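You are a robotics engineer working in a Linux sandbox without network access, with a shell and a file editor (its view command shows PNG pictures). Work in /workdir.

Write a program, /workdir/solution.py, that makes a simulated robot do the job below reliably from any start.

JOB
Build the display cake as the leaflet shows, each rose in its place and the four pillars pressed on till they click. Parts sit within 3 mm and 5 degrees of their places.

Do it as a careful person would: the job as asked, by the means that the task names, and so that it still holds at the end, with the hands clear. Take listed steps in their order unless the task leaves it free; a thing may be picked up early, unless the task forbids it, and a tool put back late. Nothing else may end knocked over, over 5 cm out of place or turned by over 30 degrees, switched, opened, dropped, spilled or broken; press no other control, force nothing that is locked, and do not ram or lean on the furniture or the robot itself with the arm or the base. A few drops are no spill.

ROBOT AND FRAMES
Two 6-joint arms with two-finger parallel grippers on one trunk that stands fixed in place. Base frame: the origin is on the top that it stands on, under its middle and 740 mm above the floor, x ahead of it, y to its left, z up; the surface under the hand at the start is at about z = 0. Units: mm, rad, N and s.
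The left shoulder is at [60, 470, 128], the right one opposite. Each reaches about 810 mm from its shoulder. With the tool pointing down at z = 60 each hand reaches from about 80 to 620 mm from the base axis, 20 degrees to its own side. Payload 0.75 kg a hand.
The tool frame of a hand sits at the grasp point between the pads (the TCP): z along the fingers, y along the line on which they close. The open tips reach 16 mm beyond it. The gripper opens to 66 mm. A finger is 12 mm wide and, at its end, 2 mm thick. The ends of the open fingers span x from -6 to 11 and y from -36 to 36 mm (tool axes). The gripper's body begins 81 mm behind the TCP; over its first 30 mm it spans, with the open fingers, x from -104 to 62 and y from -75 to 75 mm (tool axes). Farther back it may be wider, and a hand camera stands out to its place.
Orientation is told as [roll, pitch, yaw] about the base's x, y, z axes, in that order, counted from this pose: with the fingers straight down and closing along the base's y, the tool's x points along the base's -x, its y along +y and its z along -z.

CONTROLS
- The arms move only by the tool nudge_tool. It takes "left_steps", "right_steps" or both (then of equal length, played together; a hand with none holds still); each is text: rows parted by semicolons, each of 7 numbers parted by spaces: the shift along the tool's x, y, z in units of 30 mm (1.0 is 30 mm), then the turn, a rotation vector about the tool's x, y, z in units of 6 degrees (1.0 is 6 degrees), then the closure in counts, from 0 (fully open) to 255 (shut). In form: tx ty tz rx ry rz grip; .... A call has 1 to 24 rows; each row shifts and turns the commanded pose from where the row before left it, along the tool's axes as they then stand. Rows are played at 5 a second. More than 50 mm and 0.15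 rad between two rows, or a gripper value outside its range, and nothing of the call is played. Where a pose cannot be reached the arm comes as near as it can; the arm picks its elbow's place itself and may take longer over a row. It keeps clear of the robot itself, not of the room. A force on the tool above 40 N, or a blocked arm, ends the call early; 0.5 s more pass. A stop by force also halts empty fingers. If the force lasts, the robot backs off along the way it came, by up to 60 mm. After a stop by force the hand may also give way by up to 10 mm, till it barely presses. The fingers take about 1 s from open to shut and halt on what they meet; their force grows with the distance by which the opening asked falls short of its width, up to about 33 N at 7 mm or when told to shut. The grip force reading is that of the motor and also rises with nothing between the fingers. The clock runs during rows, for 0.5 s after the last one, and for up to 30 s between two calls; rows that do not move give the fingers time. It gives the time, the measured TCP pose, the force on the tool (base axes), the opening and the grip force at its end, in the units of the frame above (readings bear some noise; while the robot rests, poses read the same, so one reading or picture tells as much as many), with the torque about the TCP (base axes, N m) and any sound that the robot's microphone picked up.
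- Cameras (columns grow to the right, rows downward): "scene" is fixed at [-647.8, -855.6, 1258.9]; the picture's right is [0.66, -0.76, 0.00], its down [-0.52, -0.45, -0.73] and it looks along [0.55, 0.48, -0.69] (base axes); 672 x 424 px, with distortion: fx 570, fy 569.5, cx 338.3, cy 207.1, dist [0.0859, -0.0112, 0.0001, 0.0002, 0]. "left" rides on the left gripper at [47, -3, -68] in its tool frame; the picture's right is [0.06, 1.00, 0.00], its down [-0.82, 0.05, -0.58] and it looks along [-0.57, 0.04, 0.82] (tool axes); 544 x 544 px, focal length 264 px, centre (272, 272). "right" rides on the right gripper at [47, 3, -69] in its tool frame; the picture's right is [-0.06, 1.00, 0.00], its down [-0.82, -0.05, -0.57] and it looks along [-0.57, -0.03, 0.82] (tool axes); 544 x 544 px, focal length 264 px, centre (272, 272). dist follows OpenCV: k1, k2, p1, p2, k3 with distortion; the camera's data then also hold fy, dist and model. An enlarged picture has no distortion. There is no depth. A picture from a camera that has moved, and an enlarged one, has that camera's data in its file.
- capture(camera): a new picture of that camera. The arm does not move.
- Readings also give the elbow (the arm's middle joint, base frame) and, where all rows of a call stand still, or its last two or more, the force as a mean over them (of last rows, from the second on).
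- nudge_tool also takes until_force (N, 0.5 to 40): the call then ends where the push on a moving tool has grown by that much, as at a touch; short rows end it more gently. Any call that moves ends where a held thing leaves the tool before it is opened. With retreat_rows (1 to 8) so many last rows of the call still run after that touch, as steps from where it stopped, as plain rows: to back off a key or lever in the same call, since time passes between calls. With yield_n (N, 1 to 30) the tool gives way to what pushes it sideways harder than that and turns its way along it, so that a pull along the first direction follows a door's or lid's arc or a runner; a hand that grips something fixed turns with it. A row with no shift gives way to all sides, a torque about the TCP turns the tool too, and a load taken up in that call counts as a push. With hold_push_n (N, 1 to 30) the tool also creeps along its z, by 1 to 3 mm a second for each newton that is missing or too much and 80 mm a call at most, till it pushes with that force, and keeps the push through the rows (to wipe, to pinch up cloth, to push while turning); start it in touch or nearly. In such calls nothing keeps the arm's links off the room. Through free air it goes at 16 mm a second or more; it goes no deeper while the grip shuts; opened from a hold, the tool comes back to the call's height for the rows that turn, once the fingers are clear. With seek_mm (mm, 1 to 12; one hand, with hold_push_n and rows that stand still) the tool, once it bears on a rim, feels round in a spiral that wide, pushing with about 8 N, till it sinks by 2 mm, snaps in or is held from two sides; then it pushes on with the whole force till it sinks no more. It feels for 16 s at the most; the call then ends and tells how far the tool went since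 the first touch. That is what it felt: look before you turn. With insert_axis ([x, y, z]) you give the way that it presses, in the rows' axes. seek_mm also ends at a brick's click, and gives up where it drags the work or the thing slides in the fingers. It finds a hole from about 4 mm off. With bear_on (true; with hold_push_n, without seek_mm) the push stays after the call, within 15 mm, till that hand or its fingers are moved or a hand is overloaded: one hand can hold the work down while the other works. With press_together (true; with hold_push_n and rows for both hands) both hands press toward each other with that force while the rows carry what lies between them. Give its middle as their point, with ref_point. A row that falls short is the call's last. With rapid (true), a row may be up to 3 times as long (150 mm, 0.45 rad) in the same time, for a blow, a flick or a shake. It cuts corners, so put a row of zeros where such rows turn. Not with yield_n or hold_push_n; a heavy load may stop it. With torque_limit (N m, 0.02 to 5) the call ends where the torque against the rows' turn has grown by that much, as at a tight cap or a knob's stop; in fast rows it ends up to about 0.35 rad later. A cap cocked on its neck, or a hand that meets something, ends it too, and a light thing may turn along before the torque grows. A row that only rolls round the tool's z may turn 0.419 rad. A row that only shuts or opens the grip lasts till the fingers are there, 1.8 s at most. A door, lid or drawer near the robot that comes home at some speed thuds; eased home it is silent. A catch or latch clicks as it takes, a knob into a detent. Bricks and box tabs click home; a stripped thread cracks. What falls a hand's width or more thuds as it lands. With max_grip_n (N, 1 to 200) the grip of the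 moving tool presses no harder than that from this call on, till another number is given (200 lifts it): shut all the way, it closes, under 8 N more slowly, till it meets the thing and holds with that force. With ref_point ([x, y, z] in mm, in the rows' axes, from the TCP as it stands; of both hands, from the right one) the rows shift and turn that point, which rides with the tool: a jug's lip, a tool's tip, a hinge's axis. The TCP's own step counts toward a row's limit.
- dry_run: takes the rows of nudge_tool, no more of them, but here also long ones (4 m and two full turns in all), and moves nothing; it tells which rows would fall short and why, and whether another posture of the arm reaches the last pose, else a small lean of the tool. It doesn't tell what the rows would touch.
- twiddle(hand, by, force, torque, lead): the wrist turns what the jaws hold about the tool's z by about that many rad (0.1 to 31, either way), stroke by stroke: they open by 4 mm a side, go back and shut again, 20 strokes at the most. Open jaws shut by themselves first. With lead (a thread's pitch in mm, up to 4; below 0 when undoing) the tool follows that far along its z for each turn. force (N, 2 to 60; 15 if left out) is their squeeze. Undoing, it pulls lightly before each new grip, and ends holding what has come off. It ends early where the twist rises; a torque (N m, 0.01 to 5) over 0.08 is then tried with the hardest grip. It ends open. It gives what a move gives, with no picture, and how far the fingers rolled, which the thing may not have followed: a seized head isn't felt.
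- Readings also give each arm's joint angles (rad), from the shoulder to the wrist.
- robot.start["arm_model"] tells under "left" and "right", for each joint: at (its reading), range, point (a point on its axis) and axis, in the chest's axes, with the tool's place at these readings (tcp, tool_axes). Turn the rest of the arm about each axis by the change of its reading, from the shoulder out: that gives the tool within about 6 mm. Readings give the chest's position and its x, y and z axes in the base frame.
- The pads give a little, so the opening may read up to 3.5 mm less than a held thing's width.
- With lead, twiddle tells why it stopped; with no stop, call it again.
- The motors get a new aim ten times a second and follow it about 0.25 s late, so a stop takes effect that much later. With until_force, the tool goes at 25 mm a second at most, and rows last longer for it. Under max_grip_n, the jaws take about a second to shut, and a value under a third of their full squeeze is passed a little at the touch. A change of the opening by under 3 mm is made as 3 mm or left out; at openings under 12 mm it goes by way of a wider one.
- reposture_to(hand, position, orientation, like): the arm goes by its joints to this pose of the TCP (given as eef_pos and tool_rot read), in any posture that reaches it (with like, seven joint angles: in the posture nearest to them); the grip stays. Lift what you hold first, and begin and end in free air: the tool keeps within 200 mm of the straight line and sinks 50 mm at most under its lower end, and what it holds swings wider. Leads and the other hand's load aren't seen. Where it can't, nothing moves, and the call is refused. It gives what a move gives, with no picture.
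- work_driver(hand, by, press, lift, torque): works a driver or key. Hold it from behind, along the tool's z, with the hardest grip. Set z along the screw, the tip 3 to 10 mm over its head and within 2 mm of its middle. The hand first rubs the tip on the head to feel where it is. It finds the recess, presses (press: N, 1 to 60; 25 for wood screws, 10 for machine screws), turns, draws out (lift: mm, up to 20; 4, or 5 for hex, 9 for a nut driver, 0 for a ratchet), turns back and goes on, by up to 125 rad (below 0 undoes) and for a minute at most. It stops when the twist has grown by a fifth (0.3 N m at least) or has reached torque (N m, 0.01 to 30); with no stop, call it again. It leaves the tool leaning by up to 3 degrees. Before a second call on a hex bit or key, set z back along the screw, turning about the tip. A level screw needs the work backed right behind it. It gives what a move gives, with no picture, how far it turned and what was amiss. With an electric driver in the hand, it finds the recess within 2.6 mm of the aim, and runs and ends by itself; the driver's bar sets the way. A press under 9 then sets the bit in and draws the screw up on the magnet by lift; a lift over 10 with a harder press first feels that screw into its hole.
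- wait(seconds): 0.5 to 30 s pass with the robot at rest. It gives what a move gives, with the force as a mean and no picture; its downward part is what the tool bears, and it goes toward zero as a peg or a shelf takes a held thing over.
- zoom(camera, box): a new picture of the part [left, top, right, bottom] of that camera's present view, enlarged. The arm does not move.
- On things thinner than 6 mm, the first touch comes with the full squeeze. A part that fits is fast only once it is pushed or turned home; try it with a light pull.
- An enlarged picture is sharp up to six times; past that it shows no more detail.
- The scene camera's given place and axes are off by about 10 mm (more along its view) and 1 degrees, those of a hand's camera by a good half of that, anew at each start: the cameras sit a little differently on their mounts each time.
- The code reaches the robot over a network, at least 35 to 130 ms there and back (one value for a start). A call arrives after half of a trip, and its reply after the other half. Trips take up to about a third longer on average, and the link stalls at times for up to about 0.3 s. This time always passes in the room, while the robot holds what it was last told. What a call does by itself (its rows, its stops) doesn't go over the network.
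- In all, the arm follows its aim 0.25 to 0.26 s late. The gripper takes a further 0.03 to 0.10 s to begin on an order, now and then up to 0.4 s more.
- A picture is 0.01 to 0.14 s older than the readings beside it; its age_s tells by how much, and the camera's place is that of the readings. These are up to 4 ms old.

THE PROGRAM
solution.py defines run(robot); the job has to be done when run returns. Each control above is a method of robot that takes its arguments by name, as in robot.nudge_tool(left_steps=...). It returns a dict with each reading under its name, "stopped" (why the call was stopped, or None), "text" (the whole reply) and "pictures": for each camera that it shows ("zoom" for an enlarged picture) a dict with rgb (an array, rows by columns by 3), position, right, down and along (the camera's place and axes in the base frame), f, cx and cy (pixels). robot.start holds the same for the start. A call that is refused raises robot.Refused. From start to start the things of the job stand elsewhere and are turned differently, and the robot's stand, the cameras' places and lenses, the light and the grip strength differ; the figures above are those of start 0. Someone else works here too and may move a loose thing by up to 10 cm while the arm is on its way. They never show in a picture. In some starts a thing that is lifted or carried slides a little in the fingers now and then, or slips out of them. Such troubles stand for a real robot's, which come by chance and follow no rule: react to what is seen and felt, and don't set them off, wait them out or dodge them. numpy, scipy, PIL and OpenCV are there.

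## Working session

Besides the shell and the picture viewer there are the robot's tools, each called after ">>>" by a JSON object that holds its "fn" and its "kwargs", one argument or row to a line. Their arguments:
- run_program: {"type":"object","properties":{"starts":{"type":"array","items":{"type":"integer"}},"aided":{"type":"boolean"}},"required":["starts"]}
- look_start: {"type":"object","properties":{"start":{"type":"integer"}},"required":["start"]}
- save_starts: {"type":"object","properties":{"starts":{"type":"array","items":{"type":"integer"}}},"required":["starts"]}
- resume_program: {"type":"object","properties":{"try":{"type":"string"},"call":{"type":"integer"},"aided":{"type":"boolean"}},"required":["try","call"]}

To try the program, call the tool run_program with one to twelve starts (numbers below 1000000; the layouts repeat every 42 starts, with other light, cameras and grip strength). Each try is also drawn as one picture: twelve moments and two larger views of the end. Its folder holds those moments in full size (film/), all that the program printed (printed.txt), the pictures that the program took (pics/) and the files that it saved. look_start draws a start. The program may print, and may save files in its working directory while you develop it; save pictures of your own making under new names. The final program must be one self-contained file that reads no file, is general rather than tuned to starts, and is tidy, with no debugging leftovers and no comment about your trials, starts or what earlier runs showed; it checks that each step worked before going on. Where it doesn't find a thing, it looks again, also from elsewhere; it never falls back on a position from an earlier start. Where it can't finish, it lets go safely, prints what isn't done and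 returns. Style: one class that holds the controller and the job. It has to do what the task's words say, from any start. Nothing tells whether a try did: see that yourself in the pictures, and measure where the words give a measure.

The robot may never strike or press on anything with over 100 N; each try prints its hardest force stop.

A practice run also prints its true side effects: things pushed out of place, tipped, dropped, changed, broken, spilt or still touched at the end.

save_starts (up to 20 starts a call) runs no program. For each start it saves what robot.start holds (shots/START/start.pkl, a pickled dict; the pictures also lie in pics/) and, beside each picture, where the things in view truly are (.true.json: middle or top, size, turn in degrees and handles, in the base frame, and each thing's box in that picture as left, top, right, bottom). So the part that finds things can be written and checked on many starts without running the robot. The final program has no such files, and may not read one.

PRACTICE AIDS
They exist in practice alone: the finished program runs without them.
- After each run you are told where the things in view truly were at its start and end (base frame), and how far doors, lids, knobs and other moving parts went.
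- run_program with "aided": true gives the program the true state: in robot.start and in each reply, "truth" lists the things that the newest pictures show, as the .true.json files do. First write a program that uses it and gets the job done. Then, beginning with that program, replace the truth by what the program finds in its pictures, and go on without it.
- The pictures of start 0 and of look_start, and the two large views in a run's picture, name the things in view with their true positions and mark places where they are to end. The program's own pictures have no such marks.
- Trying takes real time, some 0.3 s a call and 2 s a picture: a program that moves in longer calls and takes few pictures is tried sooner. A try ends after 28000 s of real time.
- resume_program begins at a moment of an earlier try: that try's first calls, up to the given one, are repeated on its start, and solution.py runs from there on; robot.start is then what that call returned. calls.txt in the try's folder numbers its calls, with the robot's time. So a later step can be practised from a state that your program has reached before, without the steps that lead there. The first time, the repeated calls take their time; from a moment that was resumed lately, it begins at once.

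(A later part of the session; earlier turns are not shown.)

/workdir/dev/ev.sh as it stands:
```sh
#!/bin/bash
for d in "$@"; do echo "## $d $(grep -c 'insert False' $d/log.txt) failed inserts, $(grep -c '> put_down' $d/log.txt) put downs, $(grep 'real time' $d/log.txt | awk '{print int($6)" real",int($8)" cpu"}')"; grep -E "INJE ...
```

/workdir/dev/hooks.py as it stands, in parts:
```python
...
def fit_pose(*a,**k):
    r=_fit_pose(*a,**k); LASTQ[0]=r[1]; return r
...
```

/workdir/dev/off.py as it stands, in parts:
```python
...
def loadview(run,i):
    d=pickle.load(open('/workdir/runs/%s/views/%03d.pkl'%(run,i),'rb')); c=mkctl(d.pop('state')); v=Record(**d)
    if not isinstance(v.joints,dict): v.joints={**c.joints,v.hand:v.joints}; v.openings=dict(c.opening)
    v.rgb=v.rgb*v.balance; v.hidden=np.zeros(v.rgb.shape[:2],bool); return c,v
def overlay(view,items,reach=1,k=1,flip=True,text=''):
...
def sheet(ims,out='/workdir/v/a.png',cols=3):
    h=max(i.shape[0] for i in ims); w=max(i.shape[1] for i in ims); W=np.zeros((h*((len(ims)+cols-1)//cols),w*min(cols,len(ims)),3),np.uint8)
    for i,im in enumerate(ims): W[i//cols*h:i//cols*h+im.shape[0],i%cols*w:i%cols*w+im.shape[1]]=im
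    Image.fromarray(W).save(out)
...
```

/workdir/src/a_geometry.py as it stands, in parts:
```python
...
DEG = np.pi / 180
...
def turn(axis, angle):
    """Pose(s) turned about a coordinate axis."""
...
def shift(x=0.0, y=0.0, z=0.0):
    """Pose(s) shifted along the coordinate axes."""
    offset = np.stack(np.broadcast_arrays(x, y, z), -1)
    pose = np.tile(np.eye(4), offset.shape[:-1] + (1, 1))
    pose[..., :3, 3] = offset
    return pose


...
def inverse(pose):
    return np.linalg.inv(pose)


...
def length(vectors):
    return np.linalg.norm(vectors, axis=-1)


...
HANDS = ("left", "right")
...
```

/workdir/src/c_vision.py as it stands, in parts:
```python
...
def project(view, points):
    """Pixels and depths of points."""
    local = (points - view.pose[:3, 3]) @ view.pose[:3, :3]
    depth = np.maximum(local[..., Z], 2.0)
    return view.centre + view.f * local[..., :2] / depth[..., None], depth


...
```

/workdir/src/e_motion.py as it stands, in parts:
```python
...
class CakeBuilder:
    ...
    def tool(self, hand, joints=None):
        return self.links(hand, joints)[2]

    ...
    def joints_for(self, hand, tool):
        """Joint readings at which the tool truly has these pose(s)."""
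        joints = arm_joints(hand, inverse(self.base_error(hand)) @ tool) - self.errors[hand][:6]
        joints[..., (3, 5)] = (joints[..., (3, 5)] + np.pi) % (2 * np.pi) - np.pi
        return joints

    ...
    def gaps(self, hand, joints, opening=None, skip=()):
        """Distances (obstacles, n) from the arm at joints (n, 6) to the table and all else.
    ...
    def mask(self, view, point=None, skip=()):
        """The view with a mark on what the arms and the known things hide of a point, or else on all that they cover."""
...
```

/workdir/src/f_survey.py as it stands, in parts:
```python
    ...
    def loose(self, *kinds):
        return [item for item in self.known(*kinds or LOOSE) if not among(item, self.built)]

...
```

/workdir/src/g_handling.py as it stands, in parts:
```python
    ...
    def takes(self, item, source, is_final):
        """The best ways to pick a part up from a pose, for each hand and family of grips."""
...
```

```bash
cd /workdir; grep -E "thud|lost|cake not seen" runs/02[02]_*/log.txt | cut -c1-150; sed -n 1,22p runs/026_start1/log.txt | cut -c1-200;  W=170 dev/ev.sh runs/026_start{11,14} | grep -v "collect_near.*\[\] [0-9]s" | grep -v "travel failed\|in hand False" | cut -c1-170 | head -120
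```

```text
runs/020_start0/log.txt:[7 11 v1] cake not seen left
runs/020_start1/log.txt:[7 11 v1] cake not seen left
runs/020_start1/log.txt:[26 44 v7] cake not seen left
runs/020_start1/log.txt:[119 233 v34]   lost white rose [607.   82.9   1.9] tilt 55.0 az 170 head 169.7
runs/020_start13/log.txt:[13 22 v3] cake not seen left
runs/022_start0/log.txt:[7 11 v1] cake not seen left
runs/022_start0/log.txt:[183 329 v47] NOTE None ['heard: thud']
runs/022_start10/log.txt:[7 11 v1] cake not seen left
runs/022_start15/log.txt:[7 11 v1] cake not seen left
runs/022_start15/log.txt:[10 14 v2] cake not seen left
runs/022_start15/log.txt:[49 88 v14] cake not seen right
runs/022_start16/log.txt:[284 454 v67] NOTE None ['heard: thud']
runs/022_start18/log.txt:[26 49 v7] cake not seen left
runs/022_start19/log.txt:[45 87 v13] cake not seen right
runs/022_start4/log.txt:[7 11 v1] cake not seen left
runs/022_start4/log.txt:[10 15 v2] cake not seen left
runs/022_start6/log.txt:[7 11 v1] cake not seen left
runs/022_start6/log.txt:[10 15 v2] cake not seen left
runs/022_start6/log.txt:[26 43 v7] cake not seen left
runs/022_start7/log.txt:[7 10 v1] cake not seen left
runs/022_start8/log.txt:[56 108 v16] cake not seen right
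[63 117 v18] cake not seen right
[66 121 v19] cake not seen right
[70 130 v20] cake not seen right
[73 136 v21] cake not seen right
[81 151 v23] cake not seen left
[96 175 v28] cake not seen left
[111 203 v33] cake not seen left
[155 285 v47] prepare True misfit 43.01148251034847
[155 285 v47] left 10 rms [0.06 0.18 0.09 1.   0.83 0.63] off [-0.29 -0.    0.3   1.43 -0.77  0.58] cam [ 2.49 -1.17 -3.34] [ 0.17  0.1  -0.01]
[155 285 v47] right 11 rms [0.13 0.14 0.12 1.15 0.92 1.08] off [-1.47 -0.17 -0.48  4.02  0.95  0.84] cam [ 7.43 -1.84 -5.63] [-0.36  0.12 -0.03]
[155 285 v47] cake [296.5 -47.6   0. ] tilt 0.0 az 0 head -0.9
[155 285 v47] SAVED cal
[182 325 v55] survey True [ -65. -675.  725.  575.]
[182 325 v55]    leaflet [ 685. -287.   80.] [ 510.  -289.6   -0.1] tilt 27.0 az 1 head 0.9
[182 325 v55]    block [321. 225.  11.] [321.6 225.1  -1. ] tilt 3.1 az 178 head -0.2
[182 325 v55]    upper plate [ 421. -259.   18.] [ 421.5 -258.5    0.5] tilt 0.1 az 12 head -1.0
[182 325 v55]    top tier [440. 157.  24.] [440.  157.2  -0.1] tilt 0.4 az 103 head -5.4
[182 325 v55]    topper [392. 401.  30.] [392.  400.9  -0.3] tilt 0.9 az -141 head 53.0
[182 325 v55]    pillar [ 360. -449.   13.] [ 335.6 -477.9   13.5] tilt 91.1 az 50 head -127.7
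[182 325 v55]    pillar [ 293. -335.   12.] [ 266.3 -362.    12.8] tilt 91.5 az 45 head -135.2
[182 325 v55]    pillar [ 160. -191.   12.] [ 122.4 -187.2   12.7] tilt 91.0 az -5 head 175.5
[182 325 v55]    pillar [ 281. -262.   12.] [ 244.6 -271.7   12.7] tilt 90.9 az 15 head -164.9
## runs/026_start11 0 failed inserts, 44 put downs, 1743 real 302 cpu
[80 149 v23] prepare True misfit 49.663456010096965
[200 353 v50] > follow_cake [344.8 -47.7   0. ] tilt 0.0 az 0 head -2.0
[211 383 v52] follow_cake [294.7 -24.9   0. ] tilt 0.0 az 0 head -2.2 
[357 541 v78] INJECTED DROP yellow rose [418.8 237.8 176.1] tilt 9.7 az -95 head -57.6 from cake 287.0843249707502
[358 543 v78] NOTE None ['heard: thud']
[359 546 v78] GIVE UP left 0.0
[604 878 v121] INJECTED DROP pillar [332.1  12.5 225.5] tilt 1.0 az -84 head 73.3 from cake 46.616465076114984
[605 879 v121] NOTE None ['heard: thud, thud']
[606 881 v121] GIVE UP right 0.0
[723 1038 v141] INJECTED DROP pillar [ 180.7 -274.5  120.1] tilt 94.2 az 39 head -77.6 from cake 242.2171680927062
[724 1039 v141] NOTE None ['heard: thud']
[725 1040 v141] GIVE UP right 0.0
[818 1154 v157] INJECTED DROP pillar [ 228.4 -373.1   75.1] tilt 89.7 az -6 head 35.3 from cake 351.3029929344816
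[820 1157 v157] GIVE UP right 0.0
[1027 1403 v189] INJECTED DROP upper plate [ 419.9 -279.9  183.1] tilt 2.5 az 43 head 29.7 from cake 281.66286893376247
[1028 1405 v189] NOTE None ['heard: thud']
[1029 1406 v189] GIVE UP right 0.0
[1132 1531 v211] GIVE UP left 36.2
[1134 1532 v212] INJECTED DROP top tier [307.9 -13.6 213.1] tilt 4.2 az 173 head -4.4 from cake 49.44375851092047
[1135 1535 v212] NOTE None ['heard: thud']
[1242 1815 v246] GIVE UP left 35.1
[1286 1866 v253] GIVE UP left 35.4
[1318 1898 v264] GIVE UP left 35.1
[1352 1931 v275] GIVE UP left 35.9
[1388 1966 v286] GIVE UP left 35.4
[1429 2007 v296] GIVE UP left 35.4
[1462 2039 v307] GIVE UP left 35.1
[1500 2082 v313] GIVE UP left 35.1
[1534 2121 v320] GIVE UP left 35.6
[1570 2160 v326] GIVE UP left 36.2
[1585 2175 v329] add top tier False
## runs/026_start14 0 failed inserts, 5 put downs, 3369 real 621 cpu
[78 154 v22] prepare True misfit 48.07674653118909
[137 272 v35] INJECTED DROP red rose [444.2 130.7 119.1] tilt 33.5 az 30 head -1.1 from cake 219.57424391008817
[139 277 v35] GIVE UP left 0.0
[165 312 v39] pick (False, 56.4, 0.0) 
[196 358 v42] pick (False, 56.6, 0.0) 
[218 392 v45] pick (False, 56.6, 0.1) 
[243 429 v48] pick (False, 56.8, 0.2) 
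[268 464 v51] pick (False, 56.6, 0.1) 
[290 498 v54] pick (False, 56.0, 0.0) 
[314 534 v57] pick (False, 56.4, 0.1) 
[334 564 v60] pick (False, 56.6, 0.0) 
[698 1018 v132] GIVE UP right 26.6
[858 1219 v160] not permitted right [ 208.7 -351.5   17.9] tilt 138.8 az 107 head 107.1
[860 1220 v160] not permitted right [ 206.2 -343.4   19. ] tilt 148.8 az 107 head 107.1
[915 1285 v167] INJECTED DROP pillar [ 333.5 -291.4  131.6] tilt 76.1 az -27 head 40.4 from cake 267.207232329732
[916 1286 v167] NOTE None ['heard: thud']
[917 1288 v167] GIVE UP right 0.0
[986 1408 v187] collect_near pillar 4 10 [] 10s
[1178 1723 v240] collect_near pillar 4 10 [] 11s
[1275 1901 v270] inspect None 
[1326 1985 v286] inspect None 
[1378 2079 v302] inspect None 
[1542 2333 v347] collect_near pillar 4 10 [] 11s
[1737 2666 v400] collect_near pillar 4 10 [] 10s
[1962 3029 v459] collect_near pillar 4 10 [] 10s
[2066 3202 v491] collect_near pillar 4 10 [] 10s
[2171 3381 v523] collect_near pillar 4 10 [] 11s
[2197 3428 v531] collect_near pillar 4 5 ['[ 374.9 -300.2   24.2] tilt 91.3 az 49 head -67.0'] 8s
[2203 3444 v533] collect_near pillar 2 3 ['[ 375.2 -300.4   24.9] tilt 91.6 az 49 head -166.8'] 2s
[2203 3444 v533] plan None 
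[2210 3459 v535] inspect None 
[2378 3744 v587] collect_near pillar 4 10 [] 11s
[2484 3929 v619] collect_near pillar 4 10 [] 11s
[2589 4112 v651] collect_near pillar 4 10 [] 10s
[2693 4295 v683] collect_near pillar 4 10 [] 11s
[2719 4344 v691] collect_near pillar 4 5 ['[ 374.8 -300.7   25. ] tilt 91.5 az 49 head -70.2'] 9s
[2725 4361 v693] inspect None 
[2892 4645 v745] collect_near pillar 4 10 [] 10s
[2918 4692 v753] collect_near pillar 4 5 ['[ 375.1 -300.2   24.4] tilt 91.4 az 49 head -105.7'] 7s
[2924 4707 v755] inspect None 
[2988 4813 v775] collect_near pillar 4 10 [] 10s
[3027 4886 v787] add pillar False
```

```bash
cd /workdir; grep -E "^\[(1[01][0-9][0-9]|12[0-9][0-9]) " runs/026_start11/log.txt | sed -n '/===== top tier/,$p' | cut -c1-210 | head -90; echo; sed -n '/INJECTED DROP red/,/===== pink/p' runs/026_start14/log.txt | cut -c1-220 | head -24
```

```text
[1102 1488 v206] ===== top tier
[1111 1505 v208]   found top tier [563.6 134.8  -0.2] tilt 0.5 az 168 head 0.5
[1111 1505 v208] inspect [563.6 134.8  -0.2] tilt 0.5 az 168 head 0.5 
[1113 1506 v208] plan ('left', True, 40.0, 56.0, 0.34, 'grip', '[14.1 27.1 52.8] tilt 165.0 az -30 head 150.0', 'target', '[293.1 -27.2 165. ] tilt 0.0 az 26 head -17.6') 
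[1126 1520 v209] pick (True, 36.5, 4.1) 
[1128 1522 v210] in hand True 0.86 moved [-3.8  0.8  0.1 -0.1 -0.3  0.6] open 36.5
[1132 1531 v211] in hand True 0.79 moved [ 2.5 -1.  -1.  -1.2 -3.4  1.2] open 36.2
[1132 1531 v211] turn changed None
[1132 1531 v211] fit_part None 
[1132 1531 v211] GIVE UP left 36.2
[1132 1531 v211] > put_down [230.5 207.    0. ] tilt 0.0 az 0 head -15.0
[1133 1531 v212] in hand True 0.80 moved [ 0.   0.   0.1  0.  -0.  -0.5] open 36.2
[1134 1532 v212] INJECTED DROP top tier [307.9 -13.6 213.1] tilt 4.2 az 173 head -4.4 from cake 49.44375851092047
[1135 1535 v212] NOTE None ['heard: thud']
[1136 1539 v212] travel failed left [255.02 227.17  95.55]
[1136 1539 v212] put_down None 
[1138 1542 v212] travel failed left [197.95 -19.86 325.37]
[1138 1542 v212] travel failed left [327.44  77.02 333.8 ]
[1138 1542 v212] travel failed left [280.77  77.72 320.4 ]
[1138 1542 v212] travel failed left [322.79 112.84 277.89]
[1138 1542 v212] travel failed left [289.68 119.91 282.66]
[1138 1542 v212] travel failed left [309.44 105.24 280.98]
[1138 1542 v212] travel failed left [305.75 297.93 330.  ]
[1138 1542 v212] travel failed left [341.91 367.39 330.  ]
[1138 1542 v212] travel failed left [360. 470. 330.]
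[1141 1557 v213] collect_near top tier 1 7 [] 0s
[1142 1559 v213] travel failed left [412.4  137.58 248.11]
[1142 1559 v213] travel failed left [380.74 153.78 242.98]
[1142 1559 v213] travel failed left [419.78 120.4  234.33]
[1142 1559 v213] travel failed left [356.9  119.43 225.15]
[1142 1559 v213] travel failed left [321.63 133.7  231.89]
[1142 1559 v213] travel failed left [332.57 151.52 257.24]
[1142 1559 v213] travel failed left [444.01 156.54 266.49]
[1142 1559 v213] travel failed left [455.09 134.53 223.38]
[1142 1559 v213] travel failed left [435.13 123.34 236.52]
[1142 1559 v213] travel failed left [ 57.17 106.9  280.1 ]
[1142 1559 v213] travel failed left [ 95.81 136.47 255.3 ]
[1142 1559 v213] travel failed left [ 89.    89.62 225.84]
[1142 1559 v213] travel failed left [136.17 201.86 250.62]
[1142 1559 v213] travel failed left [163.11 147.04 268.06]
[1142 1559 v213] travel failed left [158.93 197.19 273.83]
[1142 1559 v213] travel failed left [305.75 297.93 330.  ]
[1142 1559 v213] travel failed left [341.91 367.39 330.  ]
[1142 1559 v213] travel failed left [360. 470. 330.]
[1146 1592 v214] travel failed left [395.84  96.26 230.03]
[1146 1592 v214] travel failed left [386.14 130.88 227.83]
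[1146 1592 v214] travel failed left [362.46 141.43 248.12]
[1146 1592 v214] travel failed left [283.92 212.63 242.08]
[1146 1592 v214] travel failed left [270.23 250.31 224.37]
[1146 1592 v214] travel failed left [243.56 279.34 216.94]
[1146 1592 v214] travel failed left [305.75 297.93 330.  ]
[1146 1592 v214] travel failed left [341.91 367.39 330.  ]
[1146 1592 v214] travel failed left [360. 470. 330.]
[1149 1609 v215] travel failed left [305.75 297.93 330.  ]
[1149 1609 v215] travel failed left [341.91 367.39 330.  ]
[1149 1609 v215] travel failed left [360. 470. 330.]
[1153 1621 v216] travel failed left [309.61 454.33 246.17]
[1153 1621 v216] travel failed left [305.33 455.49 255.73]
[1153 1621 v216] travel failed left [322.28 473.93 263.6 ]
[1153 1621 v216] travel failed left [437.52 298.91 222.24]
[1153 1621 v216] travel failed left [424.51 302.48 222.1 ]
[1153 1621 v216] travel failed left [416.84 304.58 222.21]
[1153 1621 v216] travel failed left [280.11 343.72 271.15]
[1153 1621 v216] travel failed left [252.43 348.76 263.69]
[1153 1621 v216] travel failed left [275.36 349.08 242.07]
[1153 1621 v216] travel failed left [305.75 297.93 330.  ]
[1153 1621 v216] travel failed left [341.91 367.39 330.  ]
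[1153 1621 v216] travel failed left [360. 470. 330.]
[1156 1645 v217] travel failed left [305.75 297.93 330.  ]
[1156 1645 v217] travel failed left [341.91 367.39 330.  ]
[1156 1645 v217] travel failed left [360. 470. 330.]
[1159 1653 v218] travel failed left [305.75 297.93 330.  ]
[1159 1653 v218] travel failed left [341.91 367.39 330.  ]
[1159 1653 v218] travel failed left [360. 470. 330.]
[1163 1668 v219] travel failed left [338.32  60.94 327.41]
[1163 1668 v219] travel failed left [346.03  36.69 317.61]
[1163 1668 v219] travel failed left [186.06  -1.08 330.03]
[1163 1668 v219] travel failed left [269.62 118.35 288.75]
[1163 1668 v219] travel failed left [296.54 118.04 281.53]
[1163 1668 v219] travel failed left [306.01 113.18 272.21]
[1163 1668 v219] travel failed left [305.75 297.93 330.  ]
[1163 1668 v219] travel failed left [341.91 367.39 330.  ]
[1163 1668 v219] travel failed left [360. 470. 330.]
[1170 1690 v221] collect_near top tier 2 7 [] 1s
[1171 1692 v221] travel failed left [324.6  134.41 216.62]
[1171 1692 v221] travel failed left [298.51 221.91 194.1 ]
[1171 1692 v221] travel failed left [300.1  154.49 178.07]
[1171 1692 v221] travel failed left [323.36  65.71 164.29]
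[1171 1692 v221] travel failed left [342.92  66.97 149.24]
[1171 1692 v221] travel failed left [331.83  82.52 152.73]

[137 272 v35] INJECTED DROP red rose [444.2 130.7 119.1] tilt 33.5 az 30 head -1.1 from cake 219.57424391008817
[139 277 v35] travel failed left [346.66 -45.33 153.6 ]
[139 277 v35] in hand False 0.90 moved [-0. -0.  0. -0. -0.  0.] open 0.0
[139 277 v35] fit_part None 
[139 277 v35] GIVE UP left 0.0
[144 284 v36]   found red rose [353.9 120.2  20.6] tilt 89.9 az -98 head -97.6
[150 294 v38]   found red rose [354.8 119.3  20.5] tilt 90.0 az -100 head 76.4
[150 294 v38] inspect [354.8 119.3  20.5] tilt 90.0 az -100 head 76.4 
[152 297 v38] plan ('left', False, 44.4, 56.4, 12.31, 'grip', '[-5.8  0.  27.4] tilt 75.0 az 0 head -69.7', 'target', '[465.  334.2  20.7] tilt 90.0 az -160 head -70.0') 
[165 312 v39] pick (False, 56.4, 0.0) 
[172 328 v41]   found red rose [353.8 119.4  20.5] tilt 90.1 az -102 head 79.1
[172 328 v41] inspect [353.8 119.4  20.5] tilt 90.1 az -102 head 79.1 
[174 331 v41] plan ('left', False, 44.4, 56.4, 11.8, 'grip', '[-5.  -1.3 26. ] tilt 60.0 az 15 head 140.5', 'target', '[442.2 320.2  20.7] tilt 90.0 az -160 head -173.2') 
[196 358 v42] pick (False, 56.6, 0.0) 
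[203 371 v44]   found red rose [352.1 119.9  19.3] tilt 90.4 az -101 head 83.5
[203 371 v44] inspect [352.1 119.9  19.3] tilt 90.4 az -101 head 83.5 
[205 374 v44] plan ('left', False, 44.4, 56.4, 13.38, 'grip', '[-5.  -1.3 26. ] tilt 60.0 az 15 head -39.5', 'target', '[444.8 411.   20.7] tilt 90.0 az 20 head 18.0') 
[218 392 v45] pick (False, 56.6, 0.1) 
[226 405 v47]   found red rose [352.3 120.4  17.8] tilt 89.9 az -102 head -101.9
[226 405 v47] inspect [352.3 120.4  17.8] tilt 89.9 az -102 head -101.9 
[228 408 v47] plan ('left', False, 44.4, 56.4, 14.48, 'grip', '[-5.8  0.  27.4] tilt 75.0 az -0 head 110.3', 'target', '[238.2 170.4  20.7] tilt 90.0 az 100 head -170.0') 
[243 429 v48] pick (False, 56.8, 0.2) 
[251 438 v50]   found red rose [350.8 120.4  20.1] tilt 90.5 az -101 head 80.1
[251 438 v50] inspect [350.8 120.4  20.1] tilt 90.5 az -101 head 80.1 
```

```bash
cd /workdir; cat > dev/t52.py <<'EOF'
exec(open('/workdir/dev/off.py').read())
tr=pickle.load(open('/workdir/runs/026_start14/trace.pkl','rb'))
print([(n,r['left_opening'],r['left_gripper_force']) for n,cmd,j,r in tr if 150<n<400 and r['left_opening']<54][:40])
c,v=loadview('026_start11',211); c.barred={h:[] for h in HANDS}; h='left'; held=c.held[h]
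print(held.pose, c.joints[h])
place=shift(*(inverse(c.cake.pose) @ c.built[-1].pose)[:2, 3],165)
c2,_=loadview('026_start11',212)
for pose in (held.pose,c2.held[h].pose):
  places = place @ turn(Z, np.arange(0, 360, 15) * DEG); tools=c.cake.pose@places@inverse(pose)
  for z in (0,50):
    q=c.joints_for(h,shift(z=z)@tools); print(z,np.round(q[:,2],2)); print('  ',np.round(c.gaps(h,q,opening=56).min(0)))
EOF
python dev/t52.py; grep -E "turn changed|GIVE|plan|in hand" runs/026_start11/log.txt | tail -22 | cut -c1-200; grep -n "pick\|plan" runs/026_start14/log.txt | sed -n 17,24p | cut -c1-200
```

```text
[(163, 37.4, 7.8), (194, 37.6, 7.1), (216, 37.6, 7.7), (241, 36.9, 7.3), (266, 37.6, 6.1), (288, 37.0, 6.8), (312, 37.4, 6.9), (332, 36.7, 7.0), (342, 44.6, 0.1), (344, 44.6, 0.1), (345, 44.6, 0.0), (346, 44.6, 0.1), (347, 44.6, 0.1), (348, 44.6, 0.0), (350, 44.6, 0.2), (351, 44.6, 0.0), (352, 44.6, 0.1), (353, 44.6, 0.0), (354, 44.6, 0.0), (355, 44.6, 0.0), (356, 44.6, 0.1), (357, 35.9, 8.5), (358, 35.9, 8.3), (359, 35.9, 8.5), (361, 35.9, 8.0), (362, 35.9, 8.3), (363, 35.9, 8.0), (364, 35.9, 8.1), (366, 35.9, 8.1), (367, 35.9, 8.1), (368, 35.9, 8.4), (369, 35.9, 8.2), (370, 35.9, 7.9), (371, 35.9, 8.0), (372, 44.8, 0.0), (373, 44.8, 0.1), (374, 44.8, 0.2), (375, 44.8, 0.0), (377, 44.8, 0.0), (378, 44.8, 0.1)]
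[[ -0.83   0.52  -0.19  11.8 ]
 [  0.53   0.85  -0.02 -30.87]
 [  0.15  -0.11  -0.98  49.79]
 [  0.     0.     0.     1.  ]] [ 1.13  0.54  0.66 -0.13  1.71  0.48]
[1448 2023 v305] plan ('left', True, 40.0, 56.0, 0.36, 'grip', '[ 6.6 29.8 52.8] tilt 165.0 az -15 head 165.0', 'target', '[293.3 -27.6 165. ] tilt 0.0 az 160 head -32.8') 
[1462 2039 v307] in hand False 0.33 moved [ 0.  0.  0. -0. -0.  0.] open 35.1
[1462 2039 v307] GIVE UP left 35.1
[1463 2039 v308] in hand True 0.33 moved [-0.2 -2.1 -0.   1.2 -2.9 -3.8] open 35.1
[1468 2048 v309] in hand True 0.35 moved [ 0.2 -0.2 -0.2 -3.6 -0.5  0.9] open 35.1
[1486 2067 v311] plan ('left', True, 40.0, 56.0, 0.36, 'grip', '[25.8 16.4 52.8] tilt 165.0 az -60 head 120.0', 'target', '[293.3 -27.6 165. ] tilt 0.0 az -125 head 12.2') 
[1500 2082 v313] in hand False 0.34 moved [ 0. -0.  0.  0.  0.  0.] open 35.1
[1500 2082 v313] GIVE UP left 35.1
[1501 2082 v314] in hand False 0.36 moved [ 0. -0.  0.  0.  0.  0.] open 35.1
[1502 2082 v315] in hand True 0.42 moved [ 15.  -20.1  10.1 -26.7 -20.   -2. ] open 35.1
[1506 2087 v316] in hand True 0.21 moved [-16.8  22.7   6.8  27.6  19.6   0.9] open 35.1
[1522 2108 v318] plan ('left', True, 40.0, 56.0, 0.36, 'grip', '[25.8 16.4 52.8] tilt 165.0 az -60 head 120.0', 'target', '[293.3 -27.6 165. ] tilt 0.0 az -125 head 12.2') 
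[1534 2121 v320] in hand False 0.35 moved [0. 0. 0. 0. 0. 0.] open 35.6
[1534 2121 v320] GIVE UP left 35.6
[1535 2121 v321] in hand True 0.36 moved [-0.3 -1.1 -1.  -1.5 -2.   0.7] open 35.6
[1538 2124 v322] in hand False 0.39 moved [-0.  0.  0.  0.  0.  0.] open 35.6
[1555 2143 v324] plan ('left', True, 40.0, 56.0, 0.36, 'grip', '[25.8 16.4 52.8] tilt 165.0 az -60 head 120.0', 'target', '[293.3 -27.6 165. ] tilt 0.0 az -125 head 12.2') 
[1570 2160 v326] in hand False 0.38 moved [ 0. -0.  0.  0. -0. -0.] open 36.2
[1570 2160 v326] GIVE UP left 36.2
[1571 2160 v327] in hand True 0.44 moved [ 14.9 -21.    9.8 -27.3 -20.9   2.3] open 36.2
[1572 2160 v328] in hand True 0.08 moved [-17.3  20.4   5.6  23.4  18.7   1.6] open 36.2
[1576 2166 v329] in hand True 0.37 moved [-0.9 -2.5  0.  -2.8  1.1  4.2] open 36.2
67:[323 550 v59] plan ('left', False, 44.4, 56.4, 14.13, 'grip', '[-6.  0. 29.] tilt 90.0 az 0 head -90.0', 'target', '[402.6 280.5  20.7] tilt 90.0 az 40 head 40.0') 
68:[334 564 v60] pick (False, 56.6, 0.0) 
71:[343 578 v62] plan ('left', False, 37.0, 45.0, 12.48, 'grip', '[-7.5  2.  24.5] tilt 60.0 az -15 head 165.0', 'target', '[420.6 265.4  20.7] tilt 90.0 az 100 head -170.0') 
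72:[358 598 v63] pick (True, 35.9, 8.3) 
80:[381 631 v67] plan ('left', True, 37.0, 53.0, 2.15, 'grip', '[-5.4  0.  39.5] tilt 130.0 az 0 head 180.0', 'target', '[349.6 -48.3  70. ] tilt 0.0 az -62 head -44.8') 
81:[395 649 v68] pick (True, 36.3, 4.3) 
98:[446 712 v80] plan ('left', True, 28.0, 44.0, 1.62, 'grip', '[ 5.6  1.5 38.9] tilt 140.0 az -165 head 15.0', 'target', '[280.7   4.5  66.8] tilt 0.0 az -43 head 105.3') 
99:[460 729 v81] pick (True, 26.4, 4.0) Traceback (most recent call last):
  File "/workdir/dev/t52.py", line 8, in <module>
    for pose in (held.pose,c2.held[h].pose):
                           ^^^^^^^^^^^^^^^
AttributeError: 'NoneType' object has no attribute 'pose'
```

```bash
cd /workdir; cat > dev/t52.py <<'EOF'
exec(open('/workdir/dev/off.py').read())
c,v=loadview('026_start11',210); c.barred={h:[] for h in HANDS}; h='left'; held=c.held[h]
place=shift(*(inverse(c.cake.pose) @ c.built[-1].pose)[:2, 3],165)
c2,_=loadview('026_start11',211)
for pose in (held.pose,c2.held[h].pose):
  places = place @ turn(Z, np.arange(0, 360, 15) * DEG); tools=c.cake.pose@places@inverse(pose)
  for z in (0,50):
    q=c.joints_for(h,shift(z=z)@tools); print(z,np.round(q[:,2],2)); print('  ',np.round(c.gaps(h,q,opening=56).min(0)))
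ims=[]
for i in (209,210,306,312,319,325):
    c,v=loadview('026_start11',i); held=c.held[h]; v=c.mask(v,skip=[held,*c.things])
    pose,q=fit_pose([v],held.shape,c.tool(h)@held.pose,(2,2,2,.1,.1,.1),(5,3,2,1,.7))
    ims.append(overlay(v,[(held.shape,pose)],k=0.9,text='%d q=%.2f'%(i,q)))
sheet(ims)
EOF
python dev/t52.py
```

```text
0 [0.93 0.92 0.87 0.79 0.65 0.4  0.19 0.19 0.19 0.19 0.19 0.19 0.19 0.19 0.19 0.19 0.19 0.19 0.19 0.19 0.59 0.75 0.85 0.91]
   [ 10.  10.  10.  10.  10.  -1.  -1.  -1. -14. -34. -37. -19.  -5.  -1.  -1.  -1.  -1.  -1.  -1.  -1.  10.  10.  10.  10.]
50 [0.63 0.62 0.53 0.3  0.19 0.19 0.19 0.19 0.19 0.19 0.19 0.19 0.19 0.19 0.19 0.19 0.19 0.19 0.19 0.19 0.19 0.19 0.49 0.6 ]
   [ 30.  30.  -1.  -1.  -1.  -1.  -1.  -2. -18. -36. -40. -23.  -9.  -1.  -1.  -1.  -1.  -1.  -1.  -1.  -1.  -1.  -1.  30.]
0 [0.84 0.85 0.84 0.78 0.69 0.53 0.19 0.19 0.19 0.19 0.19 0.19 0.19 0.19 0.19 0.19 0.19 0.19 0.19 0.19 0.19 0.55 0.7  0.79]
   [ 11.  11.  11.  11.  11.  -1.  -1.  -1. -10. -29. -32. -19.  -5.  -1.  -1.  -1.  -1.  -1.  -1.  -1.  -1.  11.  11.  11.]
50 [0.45 0.48 0.44 0.22 0.19 0.19 0.19 0.19 0.19 0.19 0.19 0.19 0.19 0.19 0.19 0.19 0.19 0.19 0.19 0.19 0.19 0.19 0.19 0.29]
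   [ -1.  -1.  -1.  -1.  -1.  -1.  -1.  -1. -14. -33. -38. -23.  -8.  -1.  -1.  -1.  -1.  -1.  -1.  -1.  -1.  -1.  -1.  -1.]
```

View /workdir/v/a.png

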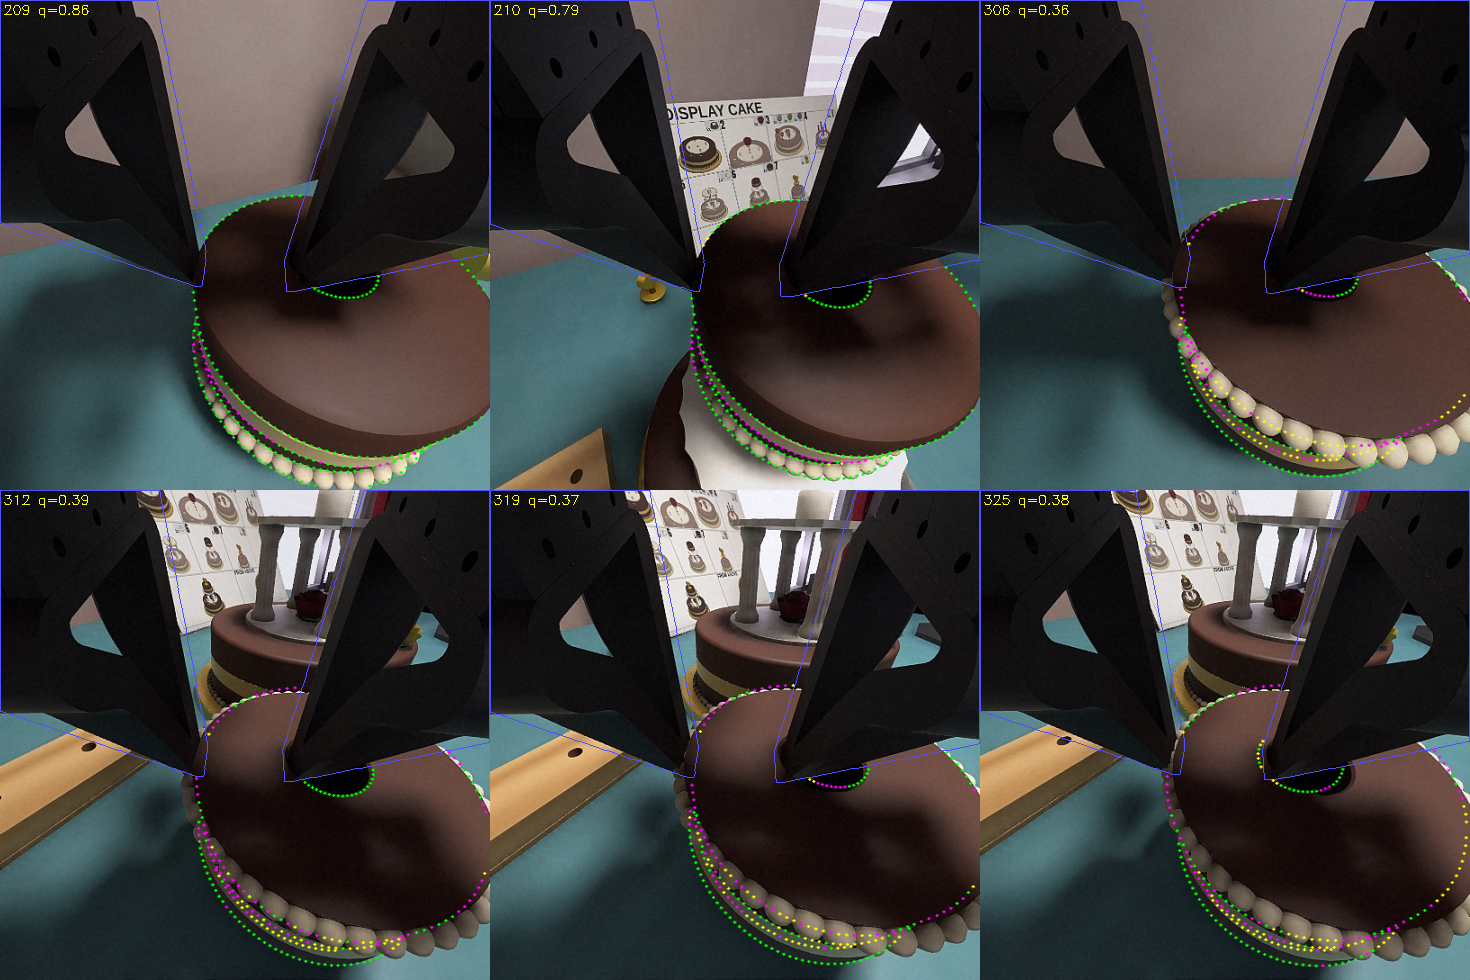

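```bash
cd /workdir; for d in runs/02[0-6]_*; do [ -f $d/log.txt ] && awk -v d=$d '/INJECTED/{inj=1} /GIVE UP/{ if(!inj) print d,$0; inj=0}' $d/log.txt; done | grep -v 026_start11 | cut -c1-100; cat > dev/t53.py <<'EOF'
exec(open('/workdir/dev/off.py').read())
ims=[]
for run,vi,kind,nxt in (('026_start17',76,'yellow rose',78),('026_start17',77,'yellow rose',78),('026_start6',210,'upper plate',211),('026_start14',532,'pillar',533),('026_start14',533,'pillar',533),('026_start14',534,'pillar',533)):
    _,v=loadview(run,vi); c,_=loadview(run,nxt); c.barred={h:[] for h in HANDS}
    item=min(c.loose(kind),key=lambda t:length(project(v,t.pose[:3,3])[0]-len(v.rgb)/2))
    print(run,kind,np.round(item.pose[:3,3]),'axis',item.pose[:3,2])
    for t in c.takes(item,item.pose,False): print('  take',t.hand,t.family.width,len(t.costs),t.costs.min().round(1))
    ims.append(overlay(v,[(item.shape,item.pose)],k=0.9,text=run))
sheet(ims)
EOF
python dev/t53.py
```

```text
runs/020_start1 [308 456 v75] GIVE UP left 26.9
runs/020_start13 [862 1070 v199] GIVE UP right 27.0
runs/020_start13 [962 1198 v224] GIVE UP right 27.3
runs/022_start10 [491 663 v117] GIVE UP right 26.4
runs/022_start8 [414 613 v92] GIVE UP left 26.4
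runs/022_start9 [769 1060 v170] GIVE UP left 36.3
runs/023_start11 [1244 1674 v230] GIVE UP left 28.1
runs/023_start11 [1279 1729 v236] GIVE UP left 26.2
runs/026_start13 [761 1057 v151] GIVE UP right 0.0
runs/026_start14 [698 1018 v132] GIVE UP right 26.6
runs/026_start3 [320 552 v74] GIVE UP left 15.8
runs/026_start3 [874 1202 v174] GIVE UP right 0.0
runs/026_start6 [520 781 v105] GIVE UP left 26.6
026_start17 yellow rose [493. 135.   2.] axis [-0.18 -0.81  0.55]
026_start17 yellow rose [493. 135.   2.] axis [-0.18 -0.81  0.55]
026_start6 upper plate [ 346. -111.    0.] axis [-0. -0.  1.]
026_start14 pillar [ 375. -300.   25.] axis [ 0.66  0.75 -0.03]
026_start14 pillar [ 375. -300.   25.] axis [ 0.66  0.75 -0.03]
026_start14 pillar [ 375. -300.   25.] axis [ 0.66  0.75 -0.03]
```

View /workdir/v/a.png

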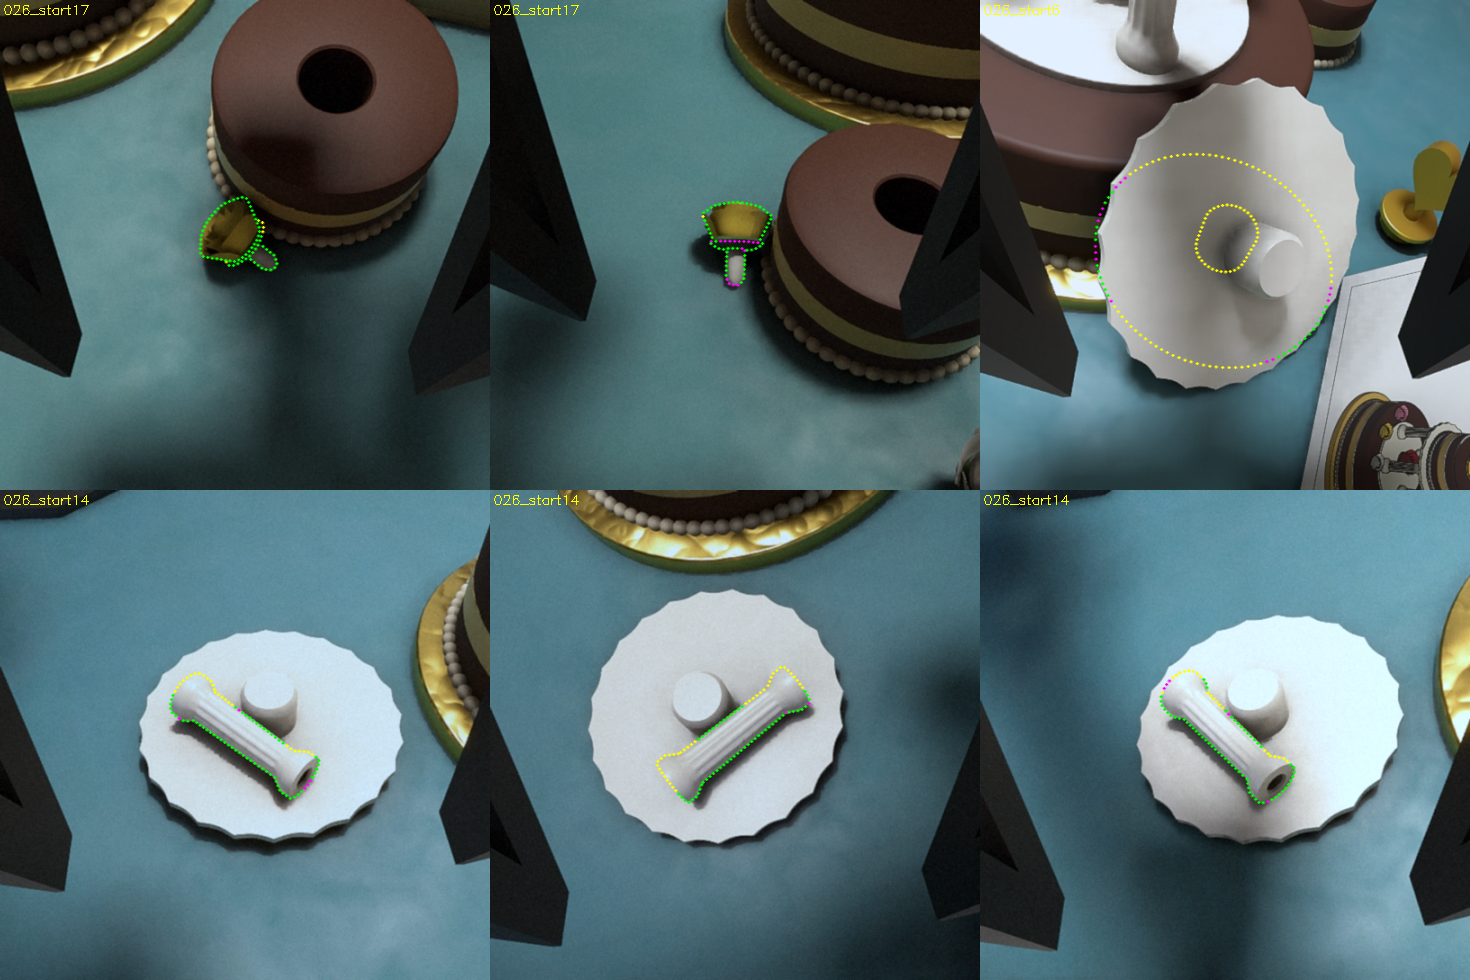

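```bash
cd /workdir; grep -B9 -A8 "^\[761 1057 v151\] GIVE" runs/026_start13/log.txt | cut -c1-200; echo; grep -B9 -A8 "^\[874 1202 v174\] GIVE" runs/026_start3/log.txt | cut -c1-200; echo;  grep -B12 -A10 "^\[320 552 v74\] GIVE" runs/026_start3/log.txt | cut -c1-200; echo; grep -B12 -A3 "^\[698 1018 v132\] GIVE" runs/026_start14/log.txt | cut -c1-200; echo; grep -B8 -A3 "^\[520 781 v105\] GIVE" runs/026_start6/log.txt | cut -c1-200
```

```text
[738 1023 v148] SAVED step9
[738 1023 v148] ===== upper plate
[747 1040 v150]   found upper plate [ 405.7 -471.6    0.8] tilt 0.2 az -175 head -2.8
[747 1040 v150] inspect [ 405.7 -471.6    0.8] tilt 0.2 az -175 head -2.8 
[749 1041 v150] plan ('right', True, 28.5, 44.5, 0.06, 'grip', '[-2.9  0.8 34.3] tilt 155.0 az -15 head 165.0', 'target', '[318.1 -65.  153. ] tilt 0.0 az 92 head 80.0') 
[761 1057 v151] NOTE stopped in row 4 (right hand): the held thing left the tool; the commanded pose is now the measured one ['stopped in row 4 (right hand): the held thing left the tool; the commande
[761 1057 v151] pick (True, 0.0, 12.0) 
[761 1057 v151] in hand False 0.76 moved [-0. -0.  0. -0. -0. -0.] open 0.0
[761 1057 v151] fit_part None 
[761 1057 v151] GIVE UP right 0.0
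[766 1064 v152]   found upper plate [ 407.  -470.9    0.2] tilt 0.1 az 98 head -0.4
[773 1073 v154]   found upper plate [ 406.7 -470.4    0.7] tilt 0.2 az 132 head 5.7
[773 1073 v154] inspect [ 406.7 -470.4    0.7] tilt 0.2 az 132 head 5.7 
[775 1074 v154] plan ('right', True, 28.5, 44.5, 0.06, 'grip', '[-2.9 -0.8 34.3] tilt 155.0 az 15 head -165.0', 'target', '[318.1 -65.  153. ] tilt 0.0 az 92 head 50.0') 
[789 1090 v155] INJECTED DROP upper plate [ 406.2 -469.9   22.5] tilt 0.3 az 168 head 6.1 from cake 414.006168060457
[791 1093 v155] pick (True, 0.0, 11.2) 
[791 1093 v155] in hand False 0.78 moved [ 0.  0.  0.  0. -0.  0.] open 0.0
[791 1093 v155] fit_part None 

[857 1185 v172] inspect [ 369.8 -383.2   -0.2] tilt 0.4 az 153 head 3.5 
[859 1186 v172] plan ('right', True, 28.5, 44.5, 0.1, 'grip', '[-2.9  0.8 34.3] tilt 155.0 az -15 head 165.0', 'target', '[297.8 -52.9 153. ] tilt 0.0 az 113 head 74.5') 
[871 1199 v173] pick (True, 27.1, 33.1) 
[873 1200 v174] in hand True 0.82 moved [0.1 0.2 0.1 0.3 0.8 1. ] open 27.1
[873 1200 v174] turn changed 90
[874 1202 v174] NOTE stopped in row 7 (right hand): the held thing left the tool; the commanded pose is now the measured one ['heard: thud', 'stopped in row 7 (right hand): the held thing left the too
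[874 1202 v174] travel failed right [296.76 -56.06 222.32]
[874 1202 v174] in hand False 0.82 moved [ 0. -0.  0.  0. -0. -0.] open 0.0
[874 1202 v174] fit_part None 
[874 1202 v174] GIVE UP right 0.0
[879 1209 v175]   found upper plate [ 366.4 -370.6   -0.1] tilt 0.2 az 69 head -3.4
[885 1216 v177]   found upper plate [ 366.  -370.8    0.1] tilt 0.3 az -147 head 1.9
[885 1216 v177] inspect [ 366.  -370.8    0.1] tilt 0.3 az -147 head 1.9 
[887 1217 v177] plan ('right', True, 28.5, 44.5, 0.11, 'grip', '[-2.1 -2.1 34.3] tilt 155.0 az 45 head -135.0', 'target', '[297.8 -52.9 153. ] tilt 0.0 az 101 head 14.5') 
[899 1230 v178] pick (True, 27.1, 33.3) 
[901 1231 v179] in hand True 0.10 moved [ 0.7 -0.9  0.3  0.1  0.1  0.1] open 27.1
[905 1239 v180] in hand True 0.80 moved [-0.1 -0.1 -0.  -0.3  0.2  0.1] open 27.1
[906 1243 v180] watch True 

[290 504 v68]   found pink rose [440.  156.1   1.9] tilt 55.1 az -160 head -159.6
[296 514 v70]   found pink rose [439.6 159.7  14.4] tilt 91.3 az -147 head 31.7
[296 514 v70] inspect [439.6 159.7  14.4] tilt 91.3 az -147 head 31.7 
[302 523 v72]   found pink rose [439.8 160.   14.7] tilt 90.1 az -148 head 40.3
[302 523 v72] inspect [439.8 160.   14.7] tilt 90.1 az -148 head 40.3 
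[304 527 v72] plan ('left', False, 28.0, 44.0, 4.85, 'grip', '[-11.   0.  26.] tilt 90.0 az -0 head -0.0', 'target', '[409.2 354.5  15.5] tilt 90.0 az 120 head 120.0') 
[316 543 v73] pick (True, 26.7, 6.5) 
[316 543 v73] > put_down [409.2 354.5  15.5] tilt 90.0 az 120 head 120.0
[318 544 v74] in hand True 0.91 moved [ 0.2 -0.9  0.3 -0.   1.5  0.1] open 26.7
[320 552 v74] NOTE stopped in row 7 (left hand): the held thing left the tool; the commanded pose is now the measured one ['heard: thud', 'stopped in row 7 (left hand): the held thing left the tool; t
[320 552 v74] travel failed left [396.62 376.37  69.45]
[320 552 v74] put_down None 
[320 552 v74] GIVE UP left 15.8
[325 557 v75]   found pink rose [414.7 354.7  15.5] tilt 90.0 az 118 head 81.6
[331 565 v77]   found pink rose [415.3 353.6  14.7] tilt 90.6 az 118 head -62.3
[331 565 v77] inspect [415.3 353.6  14.7] tilt 90.6 az 118 head -62.3 
[337 573 v79]   found pink rose [415.7 353.5  14.4] tilt 90.4 az 120 head -61.4
[337 573 v79] inspect [415.7 353.5  14.4] tilt 90.4 az 120 head -61.4 
[339 576 v79] plan ('left', True, 28.0, 44.0, 3.93, 'grip', '[-6.4  0.  38.4] tilt 135.0 az 0 head 180.0', 'target', '[230.2   3.5  66.8] tilt 0.0 az -99 head -75.6') 
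[354 595 v80] pick (True, 26.7, 6.5) 
[356 596 v81] in hand True 0.89 moved [ 0.7 -0.4 -0.6  0.1  0.8  0.4] open 26.7
[356 596 v81] turn changed -75
[361 610 v82] in hand True 0.75 moved [ 0.5 -0.1  0.3 -0.2 -0.9 -0.1] open 26.4

[662 956 v126] ===== white rose
[670 970 v128]   found white rose [170.4 137.9   0.8] tilt 0.1 az -106 head -6.6
[670 970 v128] inspect [170.4 137.9   0.8] tilt 0.1 az -106 head -6.6 
[673 979 v128] plan ('right', True, 28.0, 44.0, 1.6, 'grip', '[ 5.  -2.9 38.9] tilt 140.0 az 150 head -30.0', 'target', '[ 281.2 -102.4   66.8] tilt 0.0 az -19 head -105.0') 
[686 997 v129] pick (True, 26.6, 5.6) 
[688 998 v130] in hand True 0.64 moved [-1.2  0.1  1.5  0.6 -1.6  0.5] open 26.6
[688 998 v130] turn changed -105
[693 1009 v131] in hand True 0.75 moved [ 0.1 -0.1  0.1 -0.   0.1  0.1] open 26.6
[693 1009 v131] turn changed -105
[698 1018 v132] in hand True 0.78 moved [ 2.7 -1.7 -0.1 -3.3 -5.5  4.7] open 26.6
[698 1018 v132] turn changed None
[698 1018 v132] fit_part None 
[698 1018 v132] GIVE UP right 26.6
[698 1018 v132] > put_down [ 150.6 -126.5   15.5] tilt 90.0 az -60 head -150.0
[699 1018 v133] in hand True 0.81 moved [ 0.6 -0.4  0.1 -0.4 -0.8 -4.9] open 26.6
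[703 1027 v134] in hand True 0.94 moved [-3.3  2.   0.3  3.4  6.2  1.3] open 26.6

[506 758 v103]   found yellow rose [448.1  45.3  32.2] tilt 138.2 az 126 head -54.4
[506 758 v103] inspect [448.1  45.3  32.2] tilt 138.2 az 126 head -54.4 
[508 768 v103] plan ('left', False, 28.0, 44.0, 2.98, 'grip', '[-7.8  0.  18.2] tilt 45.0 az -0 head 180.0', 'target', '[473.2  26.3  33.3] tilt 138.0 az 60 head -100.2') (7s cpu)
[518 780 v104] pick (True, 26.6, 7.7) 
[518 780 v104] > put_down [473.2  26.3  33.3] tilt 138.0 az 60 head -100.2
[520 781 v105] in hand True 0.87 moved [-0.7  1.1  0.7  3.5  4.8 -3.7] open 26.6
[520 781 v105] travel failed left [481.85  43.56  67.45]
[520 781 v105] put_down None 
[520 781 v105] GIVE UP left 26.6
[520 781 v105] > put_down [307.1 401.7  15.5] tilt 90.0 az 120 head 30.0
[521 781 v106] in hand True 0.90 moved [-0.4 -0.  -0.1 -0.   0.5 -6.1] open 26.6
[526 791 v107] in hand True 0.91 moved [-0.5 -0.  -0.1  0.2  0.1  0.6] open 26.6
```

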